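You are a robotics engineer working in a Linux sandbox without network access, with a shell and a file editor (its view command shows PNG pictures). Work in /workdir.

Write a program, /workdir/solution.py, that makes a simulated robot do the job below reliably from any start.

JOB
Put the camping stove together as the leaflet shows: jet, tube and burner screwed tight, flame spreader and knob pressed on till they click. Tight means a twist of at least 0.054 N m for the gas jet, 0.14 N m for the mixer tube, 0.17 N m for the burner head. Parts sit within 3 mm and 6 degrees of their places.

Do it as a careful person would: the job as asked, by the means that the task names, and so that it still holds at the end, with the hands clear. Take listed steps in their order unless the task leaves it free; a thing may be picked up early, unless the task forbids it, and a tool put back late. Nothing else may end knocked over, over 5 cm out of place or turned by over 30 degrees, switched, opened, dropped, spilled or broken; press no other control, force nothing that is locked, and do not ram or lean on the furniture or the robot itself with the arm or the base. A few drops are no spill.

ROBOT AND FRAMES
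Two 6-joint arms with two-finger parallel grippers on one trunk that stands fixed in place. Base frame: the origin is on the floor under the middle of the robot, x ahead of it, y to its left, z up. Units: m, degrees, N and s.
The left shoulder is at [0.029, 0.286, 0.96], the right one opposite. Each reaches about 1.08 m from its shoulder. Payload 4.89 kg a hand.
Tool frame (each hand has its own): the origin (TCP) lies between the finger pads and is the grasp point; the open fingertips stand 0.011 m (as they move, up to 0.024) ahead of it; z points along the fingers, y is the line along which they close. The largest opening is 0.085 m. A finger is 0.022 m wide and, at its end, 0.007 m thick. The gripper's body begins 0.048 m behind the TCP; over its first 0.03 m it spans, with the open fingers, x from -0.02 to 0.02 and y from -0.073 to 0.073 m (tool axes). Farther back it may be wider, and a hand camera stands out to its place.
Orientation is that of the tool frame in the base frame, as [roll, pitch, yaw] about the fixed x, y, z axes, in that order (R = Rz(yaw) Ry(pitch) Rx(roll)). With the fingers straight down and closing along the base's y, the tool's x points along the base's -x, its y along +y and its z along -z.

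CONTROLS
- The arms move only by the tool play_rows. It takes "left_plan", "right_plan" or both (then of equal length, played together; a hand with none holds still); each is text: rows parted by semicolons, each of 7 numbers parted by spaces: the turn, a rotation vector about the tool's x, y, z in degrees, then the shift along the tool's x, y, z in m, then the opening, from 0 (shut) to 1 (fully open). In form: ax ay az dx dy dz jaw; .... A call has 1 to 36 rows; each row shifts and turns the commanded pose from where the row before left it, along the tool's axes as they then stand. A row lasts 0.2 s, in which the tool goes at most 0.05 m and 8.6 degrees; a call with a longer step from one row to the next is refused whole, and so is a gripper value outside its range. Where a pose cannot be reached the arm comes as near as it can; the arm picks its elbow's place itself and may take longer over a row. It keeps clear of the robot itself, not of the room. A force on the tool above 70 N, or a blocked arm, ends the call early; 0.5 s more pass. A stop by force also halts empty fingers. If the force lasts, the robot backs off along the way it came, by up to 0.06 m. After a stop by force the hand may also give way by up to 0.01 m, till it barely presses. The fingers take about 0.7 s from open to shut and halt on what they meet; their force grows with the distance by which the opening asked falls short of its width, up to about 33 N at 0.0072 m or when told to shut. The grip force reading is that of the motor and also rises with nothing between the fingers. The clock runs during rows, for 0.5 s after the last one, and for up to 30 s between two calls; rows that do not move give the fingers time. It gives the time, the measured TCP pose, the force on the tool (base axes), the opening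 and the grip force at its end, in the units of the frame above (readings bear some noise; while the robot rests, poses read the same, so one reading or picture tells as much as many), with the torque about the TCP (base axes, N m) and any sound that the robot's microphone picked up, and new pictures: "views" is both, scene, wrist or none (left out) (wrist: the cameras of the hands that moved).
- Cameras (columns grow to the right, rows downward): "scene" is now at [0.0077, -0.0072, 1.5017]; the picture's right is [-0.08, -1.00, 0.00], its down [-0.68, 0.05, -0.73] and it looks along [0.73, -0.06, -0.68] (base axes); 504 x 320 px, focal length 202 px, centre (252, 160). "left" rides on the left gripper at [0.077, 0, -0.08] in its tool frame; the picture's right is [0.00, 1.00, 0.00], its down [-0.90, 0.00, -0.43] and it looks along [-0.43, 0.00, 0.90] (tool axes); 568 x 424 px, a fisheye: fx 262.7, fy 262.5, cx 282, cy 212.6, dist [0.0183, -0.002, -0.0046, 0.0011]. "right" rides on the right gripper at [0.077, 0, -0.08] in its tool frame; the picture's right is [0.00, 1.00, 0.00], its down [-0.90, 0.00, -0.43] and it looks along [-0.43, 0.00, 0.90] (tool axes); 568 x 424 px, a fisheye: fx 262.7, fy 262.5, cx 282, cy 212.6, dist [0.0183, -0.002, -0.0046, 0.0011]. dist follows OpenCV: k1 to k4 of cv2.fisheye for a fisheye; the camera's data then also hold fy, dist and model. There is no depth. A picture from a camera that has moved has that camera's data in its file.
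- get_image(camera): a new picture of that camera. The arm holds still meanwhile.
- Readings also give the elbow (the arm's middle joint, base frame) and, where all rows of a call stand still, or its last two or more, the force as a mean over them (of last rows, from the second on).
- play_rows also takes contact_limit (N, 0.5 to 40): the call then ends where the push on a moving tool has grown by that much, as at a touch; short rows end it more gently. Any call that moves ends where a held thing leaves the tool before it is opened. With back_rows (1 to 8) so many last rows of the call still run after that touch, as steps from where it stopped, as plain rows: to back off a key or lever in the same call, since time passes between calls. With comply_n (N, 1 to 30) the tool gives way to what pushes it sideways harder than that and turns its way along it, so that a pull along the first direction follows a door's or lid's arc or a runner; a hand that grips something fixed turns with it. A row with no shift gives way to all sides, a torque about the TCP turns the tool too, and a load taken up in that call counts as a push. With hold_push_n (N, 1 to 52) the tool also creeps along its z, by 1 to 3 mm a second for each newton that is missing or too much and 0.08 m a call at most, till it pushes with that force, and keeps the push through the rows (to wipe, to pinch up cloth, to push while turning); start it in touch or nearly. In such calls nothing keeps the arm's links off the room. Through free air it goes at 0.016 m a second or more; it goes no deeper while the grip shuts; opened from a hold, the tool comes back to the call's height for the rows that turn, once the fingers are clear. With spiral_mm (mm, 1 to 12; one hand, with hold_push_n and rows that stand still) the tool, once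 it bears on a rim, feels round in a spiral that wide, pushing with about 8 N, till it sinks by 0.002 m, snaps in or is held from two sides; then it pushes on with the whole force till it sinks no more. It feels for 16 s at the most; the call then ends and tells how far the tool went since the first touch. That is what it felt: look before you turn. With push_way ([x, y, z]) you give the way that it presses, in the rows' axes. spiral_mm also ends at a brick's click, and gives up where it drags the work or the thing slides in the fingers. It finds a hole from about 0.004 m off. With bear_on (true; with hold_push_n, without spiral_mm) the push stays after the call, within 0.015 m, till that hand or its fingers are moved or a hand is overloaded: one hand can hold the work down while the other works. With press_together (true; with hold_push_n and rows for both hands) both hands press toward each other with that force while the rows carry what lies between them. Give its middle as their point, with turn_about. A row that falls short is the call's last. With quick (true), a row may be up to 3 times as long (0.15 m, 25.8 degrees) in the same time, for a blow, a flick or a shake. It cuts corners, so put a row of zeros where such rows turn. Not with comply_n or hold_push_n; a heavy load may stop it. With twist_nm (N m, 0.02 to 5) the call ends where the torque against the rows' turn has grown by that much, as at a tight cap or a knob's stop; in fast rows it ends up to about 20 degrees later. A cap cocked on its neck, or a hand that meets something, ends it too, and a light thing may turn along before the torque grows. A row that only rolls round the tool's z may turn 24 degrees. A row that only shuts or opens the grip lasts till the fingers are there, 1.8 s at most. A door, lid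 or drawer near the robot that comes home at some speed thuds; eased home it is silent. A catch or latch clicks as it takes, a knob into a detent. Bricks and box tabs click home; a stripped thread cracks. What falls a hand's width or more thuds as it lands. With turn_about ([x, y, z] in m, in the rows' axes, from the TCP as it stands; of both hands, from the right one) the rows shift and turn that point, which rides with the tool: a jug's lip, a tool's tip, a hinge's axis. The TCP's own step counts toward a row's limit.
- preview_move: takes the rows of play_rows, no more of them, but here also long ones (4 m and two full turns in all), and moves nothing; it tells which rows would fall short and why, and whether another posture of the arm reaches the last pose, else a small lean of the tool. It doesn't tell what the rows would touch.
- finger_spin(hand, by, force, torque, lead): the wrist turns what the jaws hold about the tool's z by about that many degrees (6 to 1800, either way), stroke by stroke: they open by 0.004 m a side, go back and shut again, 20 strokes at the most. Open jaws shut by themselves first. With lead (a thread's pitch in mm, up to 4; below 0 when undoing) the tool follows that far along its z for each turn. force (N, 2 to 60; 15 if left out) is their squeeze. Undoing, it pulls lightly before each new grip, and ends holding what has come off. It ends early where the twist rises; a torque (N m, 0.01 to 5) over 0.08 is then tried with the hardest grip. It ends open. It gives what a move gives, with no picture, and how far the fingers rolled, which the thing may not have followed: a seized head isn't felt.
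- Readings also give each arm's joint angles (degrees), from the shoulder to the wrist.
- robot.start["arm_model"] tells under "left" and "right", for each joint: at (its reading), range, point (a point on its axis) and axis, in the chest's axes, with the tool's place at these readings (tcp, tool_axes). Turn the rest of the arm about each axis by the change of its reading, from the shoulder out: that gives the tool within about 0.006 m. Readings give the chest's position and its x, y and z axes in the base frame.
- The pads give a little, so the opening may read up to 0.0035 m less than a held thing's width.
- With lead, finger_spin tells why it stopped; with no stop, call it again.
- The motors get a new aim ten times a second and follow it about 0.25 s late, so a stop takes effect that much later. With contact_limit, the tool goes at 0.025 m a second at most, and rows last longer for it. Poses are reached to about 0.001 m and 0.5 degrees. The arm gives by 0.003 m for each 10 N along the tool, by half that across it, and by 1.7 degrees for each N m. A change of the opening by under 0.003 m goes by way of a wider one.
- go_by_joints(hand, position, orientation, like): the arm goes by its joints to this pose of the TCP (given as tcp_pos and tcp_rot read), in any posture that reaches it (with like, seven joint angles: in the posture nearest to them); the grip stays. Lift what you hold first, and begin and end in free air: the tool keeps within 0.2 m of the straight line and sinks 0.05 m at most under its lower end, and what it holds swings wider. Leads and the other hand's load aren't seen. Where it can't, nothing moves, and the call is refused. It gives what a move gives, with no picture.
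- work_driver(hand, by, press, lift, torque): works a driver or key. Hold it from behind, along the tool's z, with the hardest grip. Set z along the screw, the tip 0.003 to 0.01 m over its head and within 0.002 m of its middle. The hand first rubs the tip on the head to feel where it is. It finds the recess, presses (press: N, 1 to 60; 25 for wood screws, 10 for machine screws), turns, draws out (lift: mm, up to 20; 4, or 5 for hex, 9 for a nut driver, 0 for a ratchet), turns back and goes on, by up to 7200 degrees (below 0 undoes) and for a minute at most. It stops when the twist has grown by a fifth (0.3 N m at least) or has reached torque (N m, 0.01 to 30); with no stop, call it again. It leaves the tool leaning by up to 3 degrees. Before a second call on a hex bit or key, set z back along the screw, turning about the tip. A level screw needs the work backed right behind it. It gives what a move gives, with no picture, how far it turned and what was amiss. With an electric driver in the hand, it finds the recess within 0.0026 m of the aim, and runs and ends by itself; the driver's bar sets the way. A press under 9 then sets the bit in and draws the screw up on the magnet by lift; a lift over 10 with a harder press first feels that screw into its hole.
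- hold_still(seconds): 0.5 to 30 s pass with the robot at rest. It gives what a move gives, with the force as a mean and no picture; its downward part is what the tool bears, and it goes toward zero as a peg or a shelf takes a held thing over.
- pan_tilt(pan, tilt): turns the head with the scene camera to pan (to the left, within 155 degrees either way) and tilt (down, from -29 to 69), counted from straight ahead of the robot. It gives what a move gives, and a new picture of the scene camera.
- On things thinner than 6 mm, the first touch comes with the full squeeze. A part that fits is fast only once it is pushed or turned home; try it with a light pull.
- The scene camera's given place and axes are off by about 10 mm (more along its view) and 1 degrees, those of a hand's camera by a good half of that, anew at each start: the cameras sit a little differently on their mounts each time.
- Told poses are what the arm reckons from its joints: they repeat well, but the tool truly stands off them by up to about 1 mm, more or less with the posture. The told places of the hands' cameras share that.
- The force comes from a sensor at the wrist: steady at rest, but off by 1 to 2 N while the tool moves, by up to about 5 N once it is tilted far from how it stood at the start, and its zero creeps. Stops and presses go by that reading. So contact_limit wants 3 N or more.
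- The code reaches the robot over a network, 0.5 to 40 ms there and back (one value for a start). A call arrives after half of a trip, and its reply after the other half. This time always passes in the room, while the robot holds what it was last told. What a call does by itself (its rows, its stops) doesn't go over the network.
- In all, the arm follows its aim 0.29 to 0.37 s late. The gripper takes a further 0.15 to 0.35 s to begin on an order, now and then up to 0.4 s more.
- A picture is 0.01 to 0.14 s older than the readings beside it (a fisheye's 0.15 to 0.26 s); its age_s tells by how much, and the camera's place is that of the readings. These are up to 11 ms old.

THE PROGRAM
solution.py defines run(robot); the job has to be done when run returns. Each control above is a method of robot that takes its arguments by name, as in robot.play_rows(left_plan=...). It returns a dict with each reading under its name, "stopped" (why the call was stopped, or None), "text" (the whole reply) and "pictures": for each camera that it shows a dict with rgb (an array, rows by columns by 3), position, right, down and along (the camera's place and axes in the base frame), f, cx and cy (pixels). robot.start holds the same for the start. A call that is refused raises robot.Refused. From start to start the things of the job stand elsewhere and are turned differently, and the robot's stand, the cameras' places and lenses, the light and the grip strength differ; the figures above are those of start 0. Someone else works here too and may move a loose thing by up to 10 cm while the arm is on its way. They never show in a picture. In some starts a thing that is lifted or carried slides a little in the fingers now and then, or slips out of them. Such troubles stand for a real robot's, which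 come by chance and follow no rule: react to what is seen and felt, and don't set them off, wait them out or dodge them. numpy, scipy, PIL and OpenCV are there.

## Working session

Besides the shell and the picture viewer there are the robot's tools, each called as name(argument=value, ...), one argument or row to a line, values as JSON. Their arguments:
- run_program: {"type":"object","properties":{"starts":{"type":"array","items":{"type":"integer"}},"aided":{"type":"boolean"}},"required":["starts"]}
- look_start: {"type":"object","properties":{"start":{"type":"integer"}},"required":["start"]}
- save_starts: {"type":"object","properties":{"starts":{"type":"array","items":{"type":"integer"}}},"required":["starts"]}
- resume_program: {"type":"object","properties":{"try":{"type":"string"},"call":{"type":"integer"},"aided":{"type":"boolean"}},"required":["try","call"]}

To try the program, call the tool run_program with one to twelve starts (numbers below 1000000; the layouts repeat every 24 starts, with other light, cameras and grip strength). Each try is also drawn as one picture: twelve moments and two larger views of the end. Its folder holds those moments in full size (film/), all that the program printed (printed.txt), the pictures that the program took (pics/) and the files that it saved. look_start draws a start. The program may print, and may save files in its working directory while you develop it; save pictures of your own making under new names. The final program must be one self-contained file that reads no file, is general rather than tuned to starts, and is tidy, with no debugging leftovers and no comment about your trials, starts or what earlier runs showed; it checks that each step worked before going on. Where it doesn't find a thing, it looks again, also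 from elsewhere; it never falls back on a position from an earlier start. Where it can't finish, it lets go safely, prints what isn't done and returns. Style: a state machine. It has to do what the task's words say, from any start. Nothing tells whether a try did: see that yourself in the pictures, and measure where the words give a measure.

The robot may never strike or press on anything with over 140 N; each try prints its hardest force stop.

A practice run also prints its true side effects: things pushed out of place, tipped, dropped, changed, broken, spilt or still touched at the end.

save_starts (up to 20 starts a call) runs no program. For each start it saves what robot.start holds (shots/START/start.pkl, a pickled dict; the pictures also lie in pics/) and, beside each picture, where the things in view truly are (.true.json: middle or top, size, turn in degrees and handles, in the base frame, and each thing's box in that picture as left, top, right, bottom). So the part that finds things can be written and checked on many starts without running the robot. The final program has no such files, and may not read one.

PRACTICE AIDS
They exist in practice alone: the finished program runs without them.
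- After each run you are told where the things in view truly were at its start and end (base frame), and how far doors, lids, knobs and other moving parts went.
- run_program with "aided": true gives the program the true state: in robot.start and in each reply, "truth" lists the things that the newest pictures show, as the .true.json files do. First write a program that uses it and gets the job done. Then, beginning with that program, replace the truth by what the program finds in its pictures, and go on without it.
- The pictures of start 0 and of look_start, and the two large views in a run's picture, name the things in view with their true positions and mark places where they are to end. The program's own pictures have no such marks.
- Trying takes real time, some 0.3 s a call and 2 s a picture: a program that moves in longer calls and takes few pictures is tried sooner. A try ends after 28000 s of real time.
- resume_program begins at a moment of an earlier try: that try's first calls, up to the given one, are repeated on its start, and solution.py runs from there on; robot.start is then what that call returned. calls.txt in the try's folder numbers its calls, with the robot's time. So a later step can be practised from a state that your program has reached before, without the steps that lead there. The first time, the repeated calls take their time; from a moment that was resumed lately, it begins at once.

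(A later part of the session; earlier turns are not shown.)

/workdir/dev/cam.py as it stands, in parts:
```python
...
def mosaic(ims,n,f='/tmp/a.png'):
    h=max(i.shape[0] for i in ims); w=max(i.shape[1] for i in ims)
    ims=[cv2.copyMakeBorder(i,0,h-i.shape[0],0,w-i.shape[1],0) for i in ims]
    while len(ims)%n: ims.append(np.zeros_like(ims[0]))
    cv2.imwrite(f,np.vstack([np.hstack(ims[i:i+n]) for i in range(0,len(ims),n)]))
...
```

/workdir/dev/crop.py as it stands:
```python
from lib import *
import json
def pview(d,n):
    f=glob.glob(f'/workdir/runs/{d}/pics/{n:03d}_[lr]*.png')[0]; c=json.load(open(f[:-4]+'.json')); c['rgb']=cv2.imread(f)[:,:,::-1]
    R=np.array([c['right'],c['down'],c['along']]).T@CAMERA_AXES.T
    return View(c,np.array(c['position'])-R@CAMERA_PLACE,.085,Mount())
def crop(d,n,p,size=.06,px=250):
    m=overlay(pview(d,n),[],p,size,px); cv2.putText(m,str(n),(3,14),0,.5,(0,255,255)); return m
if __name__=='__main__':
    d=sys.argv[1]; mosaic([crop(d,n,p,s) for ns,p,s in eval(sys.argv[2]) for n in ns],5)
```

View /tmp/a.png

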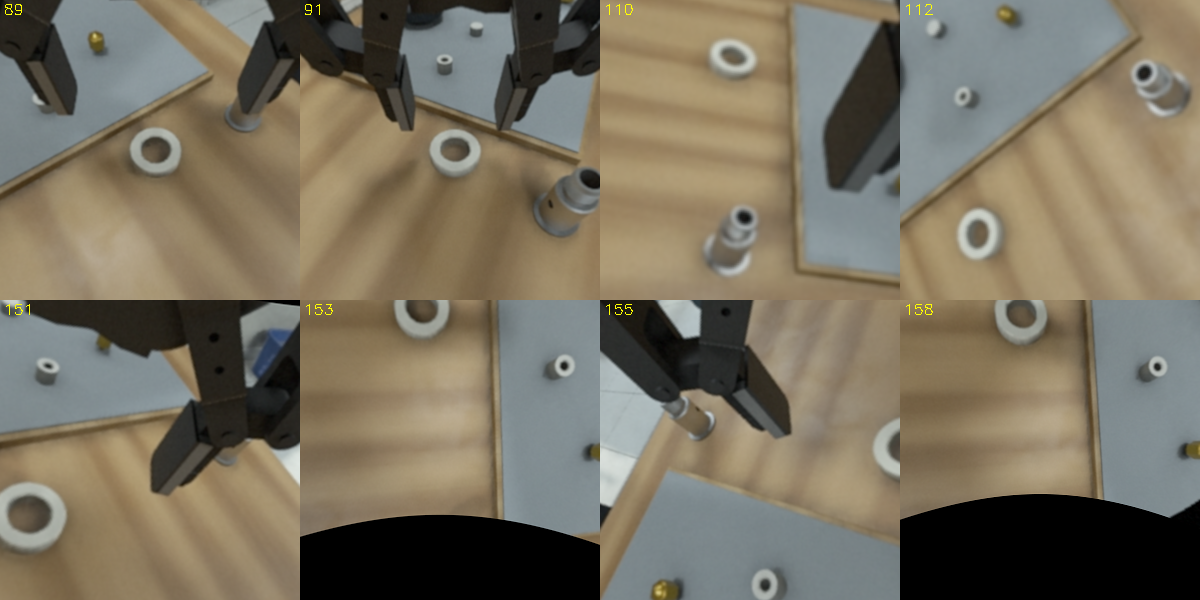

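run_program(
  starts=[6023,6240,6481,6722,6963,7204],
)

```text
start 6023: the program ran to its end; ended at 1308 s after 665 calls; force stops 0; side effects: none; picture: runs/040_start6023/film.png
truly, at the start (base frame, m): pot support middle [0.932, -0.211, 0.805], turned 180.0 degrees; pot support middle [0.932, -0.263, 0.805], turned 180.0 degrees; pot support middle [0.932, -0.315, 0.805], turned 180.0 degrees; priming dish middle [0.778, 0.22, 0.744], turned -178.0 degrees; wick ring middle [0.755, -0.23, 0.756], turned 137.0 degrees; air collar middle [0.972, 0.023, 0.758], turned 124.0 degrees; wind guard middle [0.941, 0.197, 0.749], turned 68.0 degrees; mixer tube middle [0.875, -0.238, 0.774], turned -38.0 degrees; burner head middle [0.975, -0.382, 0.755], turned 171.0 degrees; flame spreader middle [0.738, -0.111, 0.751], turned 139.0 degrees; valve knob middle [0.877, -0.367, 0.749], turned -133.0 degrees
truly, at the end (base frame, m): pot support middle [0.854, -0.139, 0.816], turned -125.0 degrees; pot support middle [0.861, -0.057, 0.816], turned 115.0 degrees; pot support middle [0.926, -0.103, 0.816], turned -5.0 degrees; priming dish middle [0.879, -0.1, 0.771], turned 149.0 degrees; wick ring middle [0.88, -0.1, 0.774], turned 140.0 degrees; air collar middle [0.879, -0.1, 0.791], turned 112.0 degrees; wind guard middle [0.88, -0.1, 0.822], turned 29.0 degrees; mixer tube middle [0.879, -0.1, 0.804], turned -32.0 degrees; burner head middle [0.879, -0.1, 0.83], turned 155.0 degrees; flame spreader middle [0.879, -0.1, 0.847], turned 138.0 degrees; valve knob middle [0.802, -0.093, 0.783], turned -29.0 degrees; door middle [0.25, -0.772, 0.999], turned to 0.0 degrees (shut 0.0, open 100.0)
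truly, parts that move: door turns from 0 (shut) to 100 (open) degrees: 0 at the start, 0 to 0 on the way, 0 at the end
The stove is put together.

start 6240: the program ran to its end; ended at 1279 s after 639 calls; force stops 0; side effects: none; picture: runs/040_start6240/film.png
truly, at the start (base frame, m): pot support middle [0.882, -0.211, 0.805], turned 180.0 degrees; pot support middle [0.882, -0.263, 0.805], turned 180.0 degrees; pot support middle [0.882, -0.315, 0.805], turned 180.0 degrees; priming dish middle [0.793, 0.156, 0.753], turned 67.0 degrees; wick ring middle [0.67, -0.133, 0.745], turned 20.0 degrees; air collar middle [0.69, 0.171, 0.747], turned 141.0 degrees; wind guard middle [0.9, 0.025, 0.76], turned -90.0 degrees; gas jet middle [0.963, 0.158, 0.749], turned 46.0 degrees; mixer tube middle [0.908, 0.096, 0.774], turned -161.0 degrees; burner head middle [0.704, -0.329, 0.766], turned -50.0 degrees; flame spreader middle [0.794, -0.411, 0.751], turned -36.0 degrees; valve knob middle [0.942, -0.36, 0.754], turned -176.0 degrees; stove base middle [0.824, -0.1, 0.77], turned -90.0 degrees; stove kit board middle [0.825, -0.1, 0.754], turned -90.0 degrees
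truly, at the end (base frame, m): pot support middle [0.808, -0.14, 0.816], turned -120.0 degrees; pot support middle [0.877, -0.1, 0.816], turned -1.0 degrees; pot support middle [0.81, -0.062, 0.816], turned 119.0 degrees; priming dish middle [0.832, -0.1, 0.771], turned -28.0 degrees; wick ring middle [0.832, -0.1, 0.774], turned 12.0 degrees; air collar middle [0.832, -0.1, 0.791], turned 72.0 degrees; wind guard middle [0.831, -0.1, 0.822], turned -102.0 degrees; mixer tube middle [0.832, -0.1, 0.804], turned -179.0 degrees; burner head middle [0.832, -0.1, 0.83], turned -61.0 degrees; valve knob middle [0.754, -0.099, 0.783], turned -69.0 degrees
The stove is put together.

start 6481: the program ran to its end; ended at 1495 s after 708 calls; force stops 0; side effects: none; picture: runs/040_start6481/film.png
truly, at the start (base frame, m): pot support middle [0.882, -0.161, 0.805], turned 180.0 degrees; pot support middle [0.882, -0.213, 0.805], turned 180.0 degrees; pot support middle [0.882, -0.265, 0.805], turned 180.0 degrees; priming dish middle [0.685, -0.106, 0.752], turned 0.0 degrees; wick ring middle [0.681, 0.072, 0.751], turned -178.0 degrees; air collar middle [0.858, 0.21, 0.753], turned -164.0 degrees; wind guard middle [0.917, 0.131, 0.76], turned -160.0 degrees; gas jet middle [0.711, 0.239, 0.749], turned 54.0 degrees; mixer tube middle [0.679, 0.0, 0.763], turned 34.0 degrees; burner head middle [0.783, -0.169, 0.766], turned -143.0 degrees; flame spreader middle [0.733, -0.261, 0.762], turned -12.0 degrees; valve knob middle [0.681, -0.216, 0.749], turned -116.0 degrees; stove base middle [0.824, -0.05, 0.77], turned -90.0 degrees; stove kit board middle [0.825, -0.05, 0.754], turned -90.0 degrees
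truly, at the end (base frame, m): pot support middle [0.808, -0.09, 0.816], turned -121.0 degrees; pot support middle [0.808, -0.01, 0.816], turned 118.0 degrees; pot support middle [0.876, -0.051, 0.816], turned 0.0 degrees; priming dish middle [0.83, -0.05, 0.771], turned 3.0 degrees; wick ring middle [0.83, -0.05, 0.774], turned -163.0 degrees; air collar middle [0.83, -0.05, 0.791], turned 79.0 degrees; wind guard middle [0.831, -0.05, 0.822], turned 178.0 degrees; mixer tube middle [0.83, -0.05, 0.804], turned 26.0 degrees; burner head middle [0.83, -0.05, 0.83], turned -153.0 degrees; flame spreader middle [0.83, -0.05, 0.847], turned 0.0 degrees; valve knob middle [0.752, -0.048, 0.783], turned -106.0 degrees; door middle [0.2, -0.722, 0.999], turned to 0.0 degrees (shut 0.0, open 100.0)
truly, parts that move: door turns from 0 (shut) to 100 (open) degrees: 0 at the start, 0 to 0 on the way, 0 at the end
inspect: the gas jet is no longer where it was
The stove is put together.

start 6722: the program ran to its end; ended at 1321 s after 667 calls; force stops 0; side effects: none; picture: runs/040_start6722/film.png
truly, at the start (base frame, m): pot support middle [0.932, -0.209, 0.805], turned -180.0 degrees; pot support middle [0.932, -0.261, 0.805], turned -180.0 degrees; pot support middle [0.932, -0.313, 0.805], turned -180.0 degrees; priming dish middle [0.887, 0.059, 0.755], turned 180.0 degrees; wick ring middle [0.716, -0.105, 0.745], turned -145.0 degrees; air collar middle [0.713, 0.044, 0.747], turned 73.0 degrees; wind guard middle [0.727, -0.023, 0.755], turned 106.0 degrees; gas jet middle [0.99, 0.06, 0.76], turned 151.0 degrees; mixer tube middle [0.855, -0.266, 0.774], turned -106.0 degrees; burner head middle [0.727, -0.322, 0.755],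 turned -10.0 degrees; flame spreader middle [0.824, -0.389, 0.751], turned 140.0 degrees; valve knob middle [1.003, -0.189, 0.76], turned -164.0 degrees; stove base middle [0.874, -0.1, 0.77], turned -90.0 degrees; stove kit board middle [0.875, -0.1, 0.754], turned -90.0 degrees
truly, at the end (base frame, m): pot support middle [0.859, -0.137, 0.816], turned -121.0 degrees; pot support middle [0.857, -0.059, 0.816], turned 119.0 degrees; pot support middle [0.927, -0.099, 0.816], turned -1.0 degrees; priming dish middle [0.881, -0.098, 0.771], turned 145.0 degrees; wick ring middle [0.881, -0.099, 0.774], turned -155.0 degrees; air collar middle [0.881, -0.098, 0.791], turned 49.0 degrees; wind guard middle [0.881, -0.098, 0.822], turned 105.0 degrees; gas jet middle [0.881, -0.098, 0.792], turned 163.0 degrees; mixer tube middle [0.881, -0.098, 0.804], turned -94.0 degrees; burner head middle [0.881, -0.098, 0.83], turned -22.0 degrees; valve knob middle [0.803, -0.097, 0.783], turned -144.0 degrees; door middle [0.25, -0.772, 0.999], turned to 0.0 degrees (shut 0.0, open 100.0)
truly, parts that move: door turns from 0 (shut) to 100 (open) degrees: 0 at the start, 0 to 0 on the way, 0 at the end
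The stove is put together.

start 6963: the program ran to its end; ended at 1383 s after 672 calls; force stops 0; side effects: none; picture: runs/040_start6963/film.png
truly, at the start (base frame, m): pot support middle [0.932, -0.061, 0.805], turned 180.0 degrees; pot support middle [0.932, -0.113, 0.805], turned 180.0 degrees; pot support middle [0.932, -0.165, 0.805], turned 180.0 degrees; priming dish middle [0.734, 0.003, 0.752], turned -94.0 degrees; wick ring middle [0.733, 0.238, 0.751], turned -48.0 degrees; air collar middle [0.718, 0.117, 0.747], turned 11.0 degrees; wind guard middle [0.937, 0.353, 0.749], turned 166.0 degrees; gas jet middle [0.784, 0.275, 0.76], turned -175.0 degrees; mixer tube middle [0.987, 0.101, 0.774], turned -9.0 degrees; burner head middle [0.796, -0.226, 0.757], turned -120.0 degrees; flame spreader middle [0.946, -0.233, 0.751], turned -57.0 degrees; valve knob middle [0.871, -0.087, 0.76], turned 13.0 degrees; stove base middle [0.874, 0.05, 0.77], turned -90.0 degrees; stove kit board middle [0.875, 0.05, 0.754], turned -90.0 degrees
truly, at the end (base frame, m): pot support middle [0.927, 0.047, 0.816], turned -1.0 degrees; pot support middle [0.859, 0.089, 0.816], turned 119.0 degrees; pot support middle [0.857, 0.011, 0.816], turned -121.0 degrees; priming dish middle [0.882, 0.049, 0.771], turned -114.0 degrees; wick ring middle [0.882, 0.049, 0.774], turned -65.0 degrees; air collar middle [0.882, 0.05, 0.791], turned -5.0 degrees; wind guard middle [0.882, 0.05, 0.822], turned 138.0 degrees; mixer tube middle [0.882, 0.05, 0.804], turned -17.0 degrees; burner head middle [0.882, 0.05, 0.83], turned -18.0 degrees; flame spreader middle [0.882, 0.05, 0.847], turned -34.0 degrees; valve knob middle [0.804, 0.05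, 0.783], turned 25.0 degrees; door middle [0.25, -0.622, 0.999], turned to 0.0 degrees (shut 0.0, open 100.0)
truly, parts that move: door turns from 0 (shut) to 100 (open) degrees: 0 at the start, 0 to 0 on the way, 0 at the end
The stove is put together.

start 7204: the program ran to its end; ended at 1612 s after 867 calls; force stops 0; side effects: none; picture: runs/040_start7204/film.png
truly, at the start (base frame, m): pot support middle [0.932, -0.111, 0.805], turned 180.0 degrees; pot support middle [0.932, -0.163, 0.805], turned 180.0 degrees; pot support middle [0.932, -0.215, 0.805], turned 180.0 degrees; priming dish middle [0.752, 0.049, 0.755], turned -98.0 degrees; wick ring middle [0.946, 0.335, 0.745], turned 109.0 degrees; air collar middle [1.032, 0.258, 0.747], turned -162.0 degrees; wind guard middle [0.739, 0.154, 0.758], turned -147.0 degrees; gas jet middle [0.99, 0.177, 0.76], turned 63.0 degrees; mixer tube middle [0.731, -0.14, 0.763], turned 118.0 degrees; burner head middle [0.718, -0.047, 0.755], turned -31.0 degrees; flame spreader middle [0.764, -0.219, 0.762], turned -169.0 degrees; valve knob middle [0.873, -0.11, 0.76], turned 2.0 degrees; stove base middle [0.874, 0.0, 0.77], turned -90.0 degrees
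truly, at the end (base frame, m): pot support middle [0.859, 0.043, 0.816], turned 119.0 degrees; pot support middle [0.927, 0.002, 0.816], turned -1.0 degrees; pot support middle [0.858, -0.038, 0.816], turned -121.0 degrees; priming dish middle [0.881, 0.002, 0.771], turned -107.0 degrees; wick ring middle [0.88, 0.002, 0.774], turned 84.0 degrees; air collar middle [0.881, 0.002, 0.791], turned 175.0 degrees; wind guard middle [0.88, 0.001, 0.822], turned 2.0 degrees; mixer tube middle [0.881, 0.002, 0.804], turned 130.0 degrees; burner head middle [0.881, 0.002, 0.83], turned -73.0 degrees; flame spreader middle [0.881, 0.002, 0.847], turned -146.0 degrees; valve knob middle [0.803, 0.003, 0.783], turned 12.0 degrees; door middle [0.25, -0.672, 0.999], turned to 0.0 degrees (shut 0.0, open 100.0)
truly, parts that move: door turns from 0 (shut) to 100 (open) degrees: 0 at the start, 0 to 0 on the way, 0 at the end
inspect: the air collar is no longer where it was
The stove is put together.
```

```bash
cd /workdir/dev; export OMP_NUM_THREADS=1; python - <<'E'
from crop import *
import glob
ims=[]
for s,p in ((6240,(0.832,-0.1,0.81)),(6722,(0.881,-0.098,0.81)),(6023,(0.879,-0.1,0.81))):
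    fs=sorted(glob.glob(f'/workdir/runs/040_start{s}/pics/*_[lr]*.png'))[-3:]
    for f in fs:
        m=crop(f'040_start{s}',int(f.split('/')[-1][:3]),p,0.2,330); cv2.putText(m,str(s),(280,14),0,.5,(0,255,255)); ims.append(m)
mosaic(ims,3)
E
cd /workdir; md5sum solution.py; grep -n -i -E "open\(|pickle|truth|debug|trial|start [0-9]|\.load|imwrite|\.save" solution.py; sed -n 1,14p solution.py
```

```text
75fffb67f7e2014a21b309c9aab074e0  solution.py
1336:    def is_open(self, points):
1343:        return self.is_open(spots[..., None, :] + np.vstack(rings))
1587:    places = [place for place in places if terrain.is_open(place.skin(4 * MM))]
"""Puts the camping stove together: finds each part with the hands' cameras, fits it by touch and checks it."""
from copy import copy
from dataclasses import dataclass, replace
from functools import cache
from itertools import product

import cv2
import numpy as np
from scipy.spatial.transform import Rotation

MM = 0.001
UP = np.array([0.0, 0.0, 1.0])
```

View /tmp/a.png

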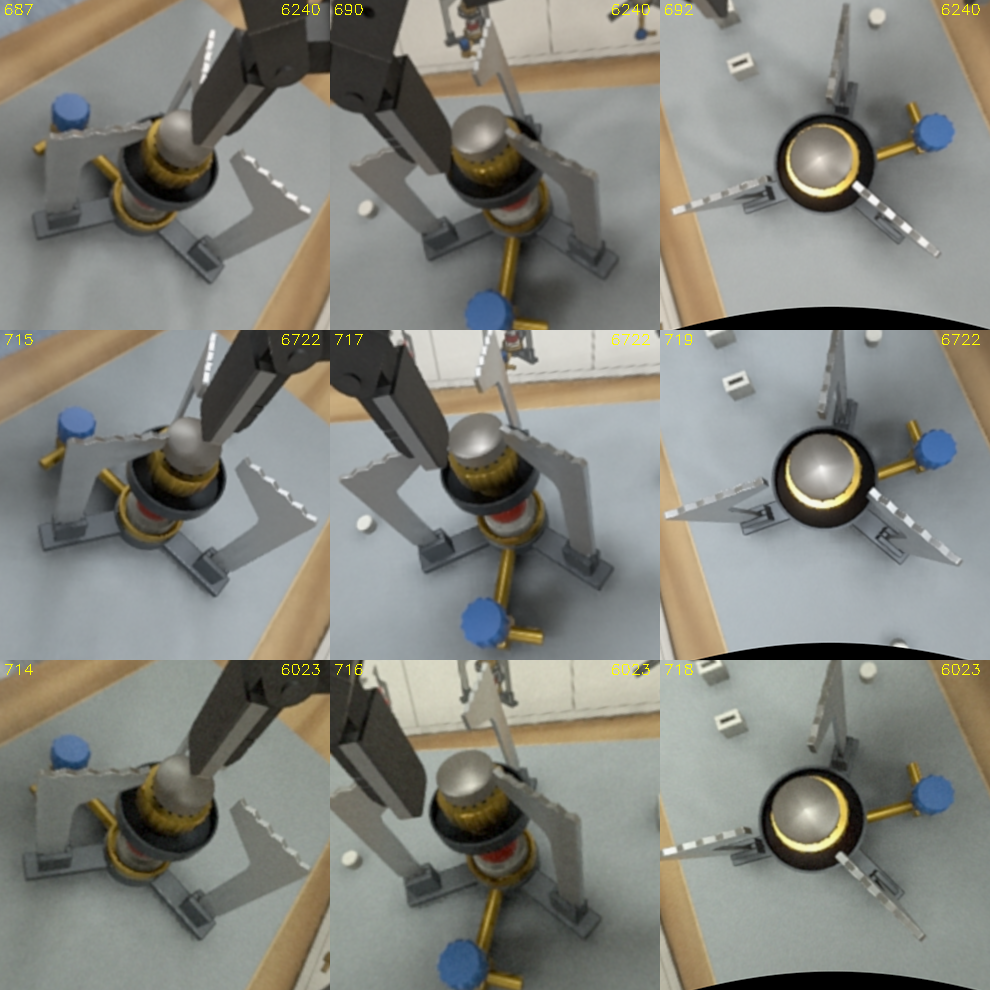

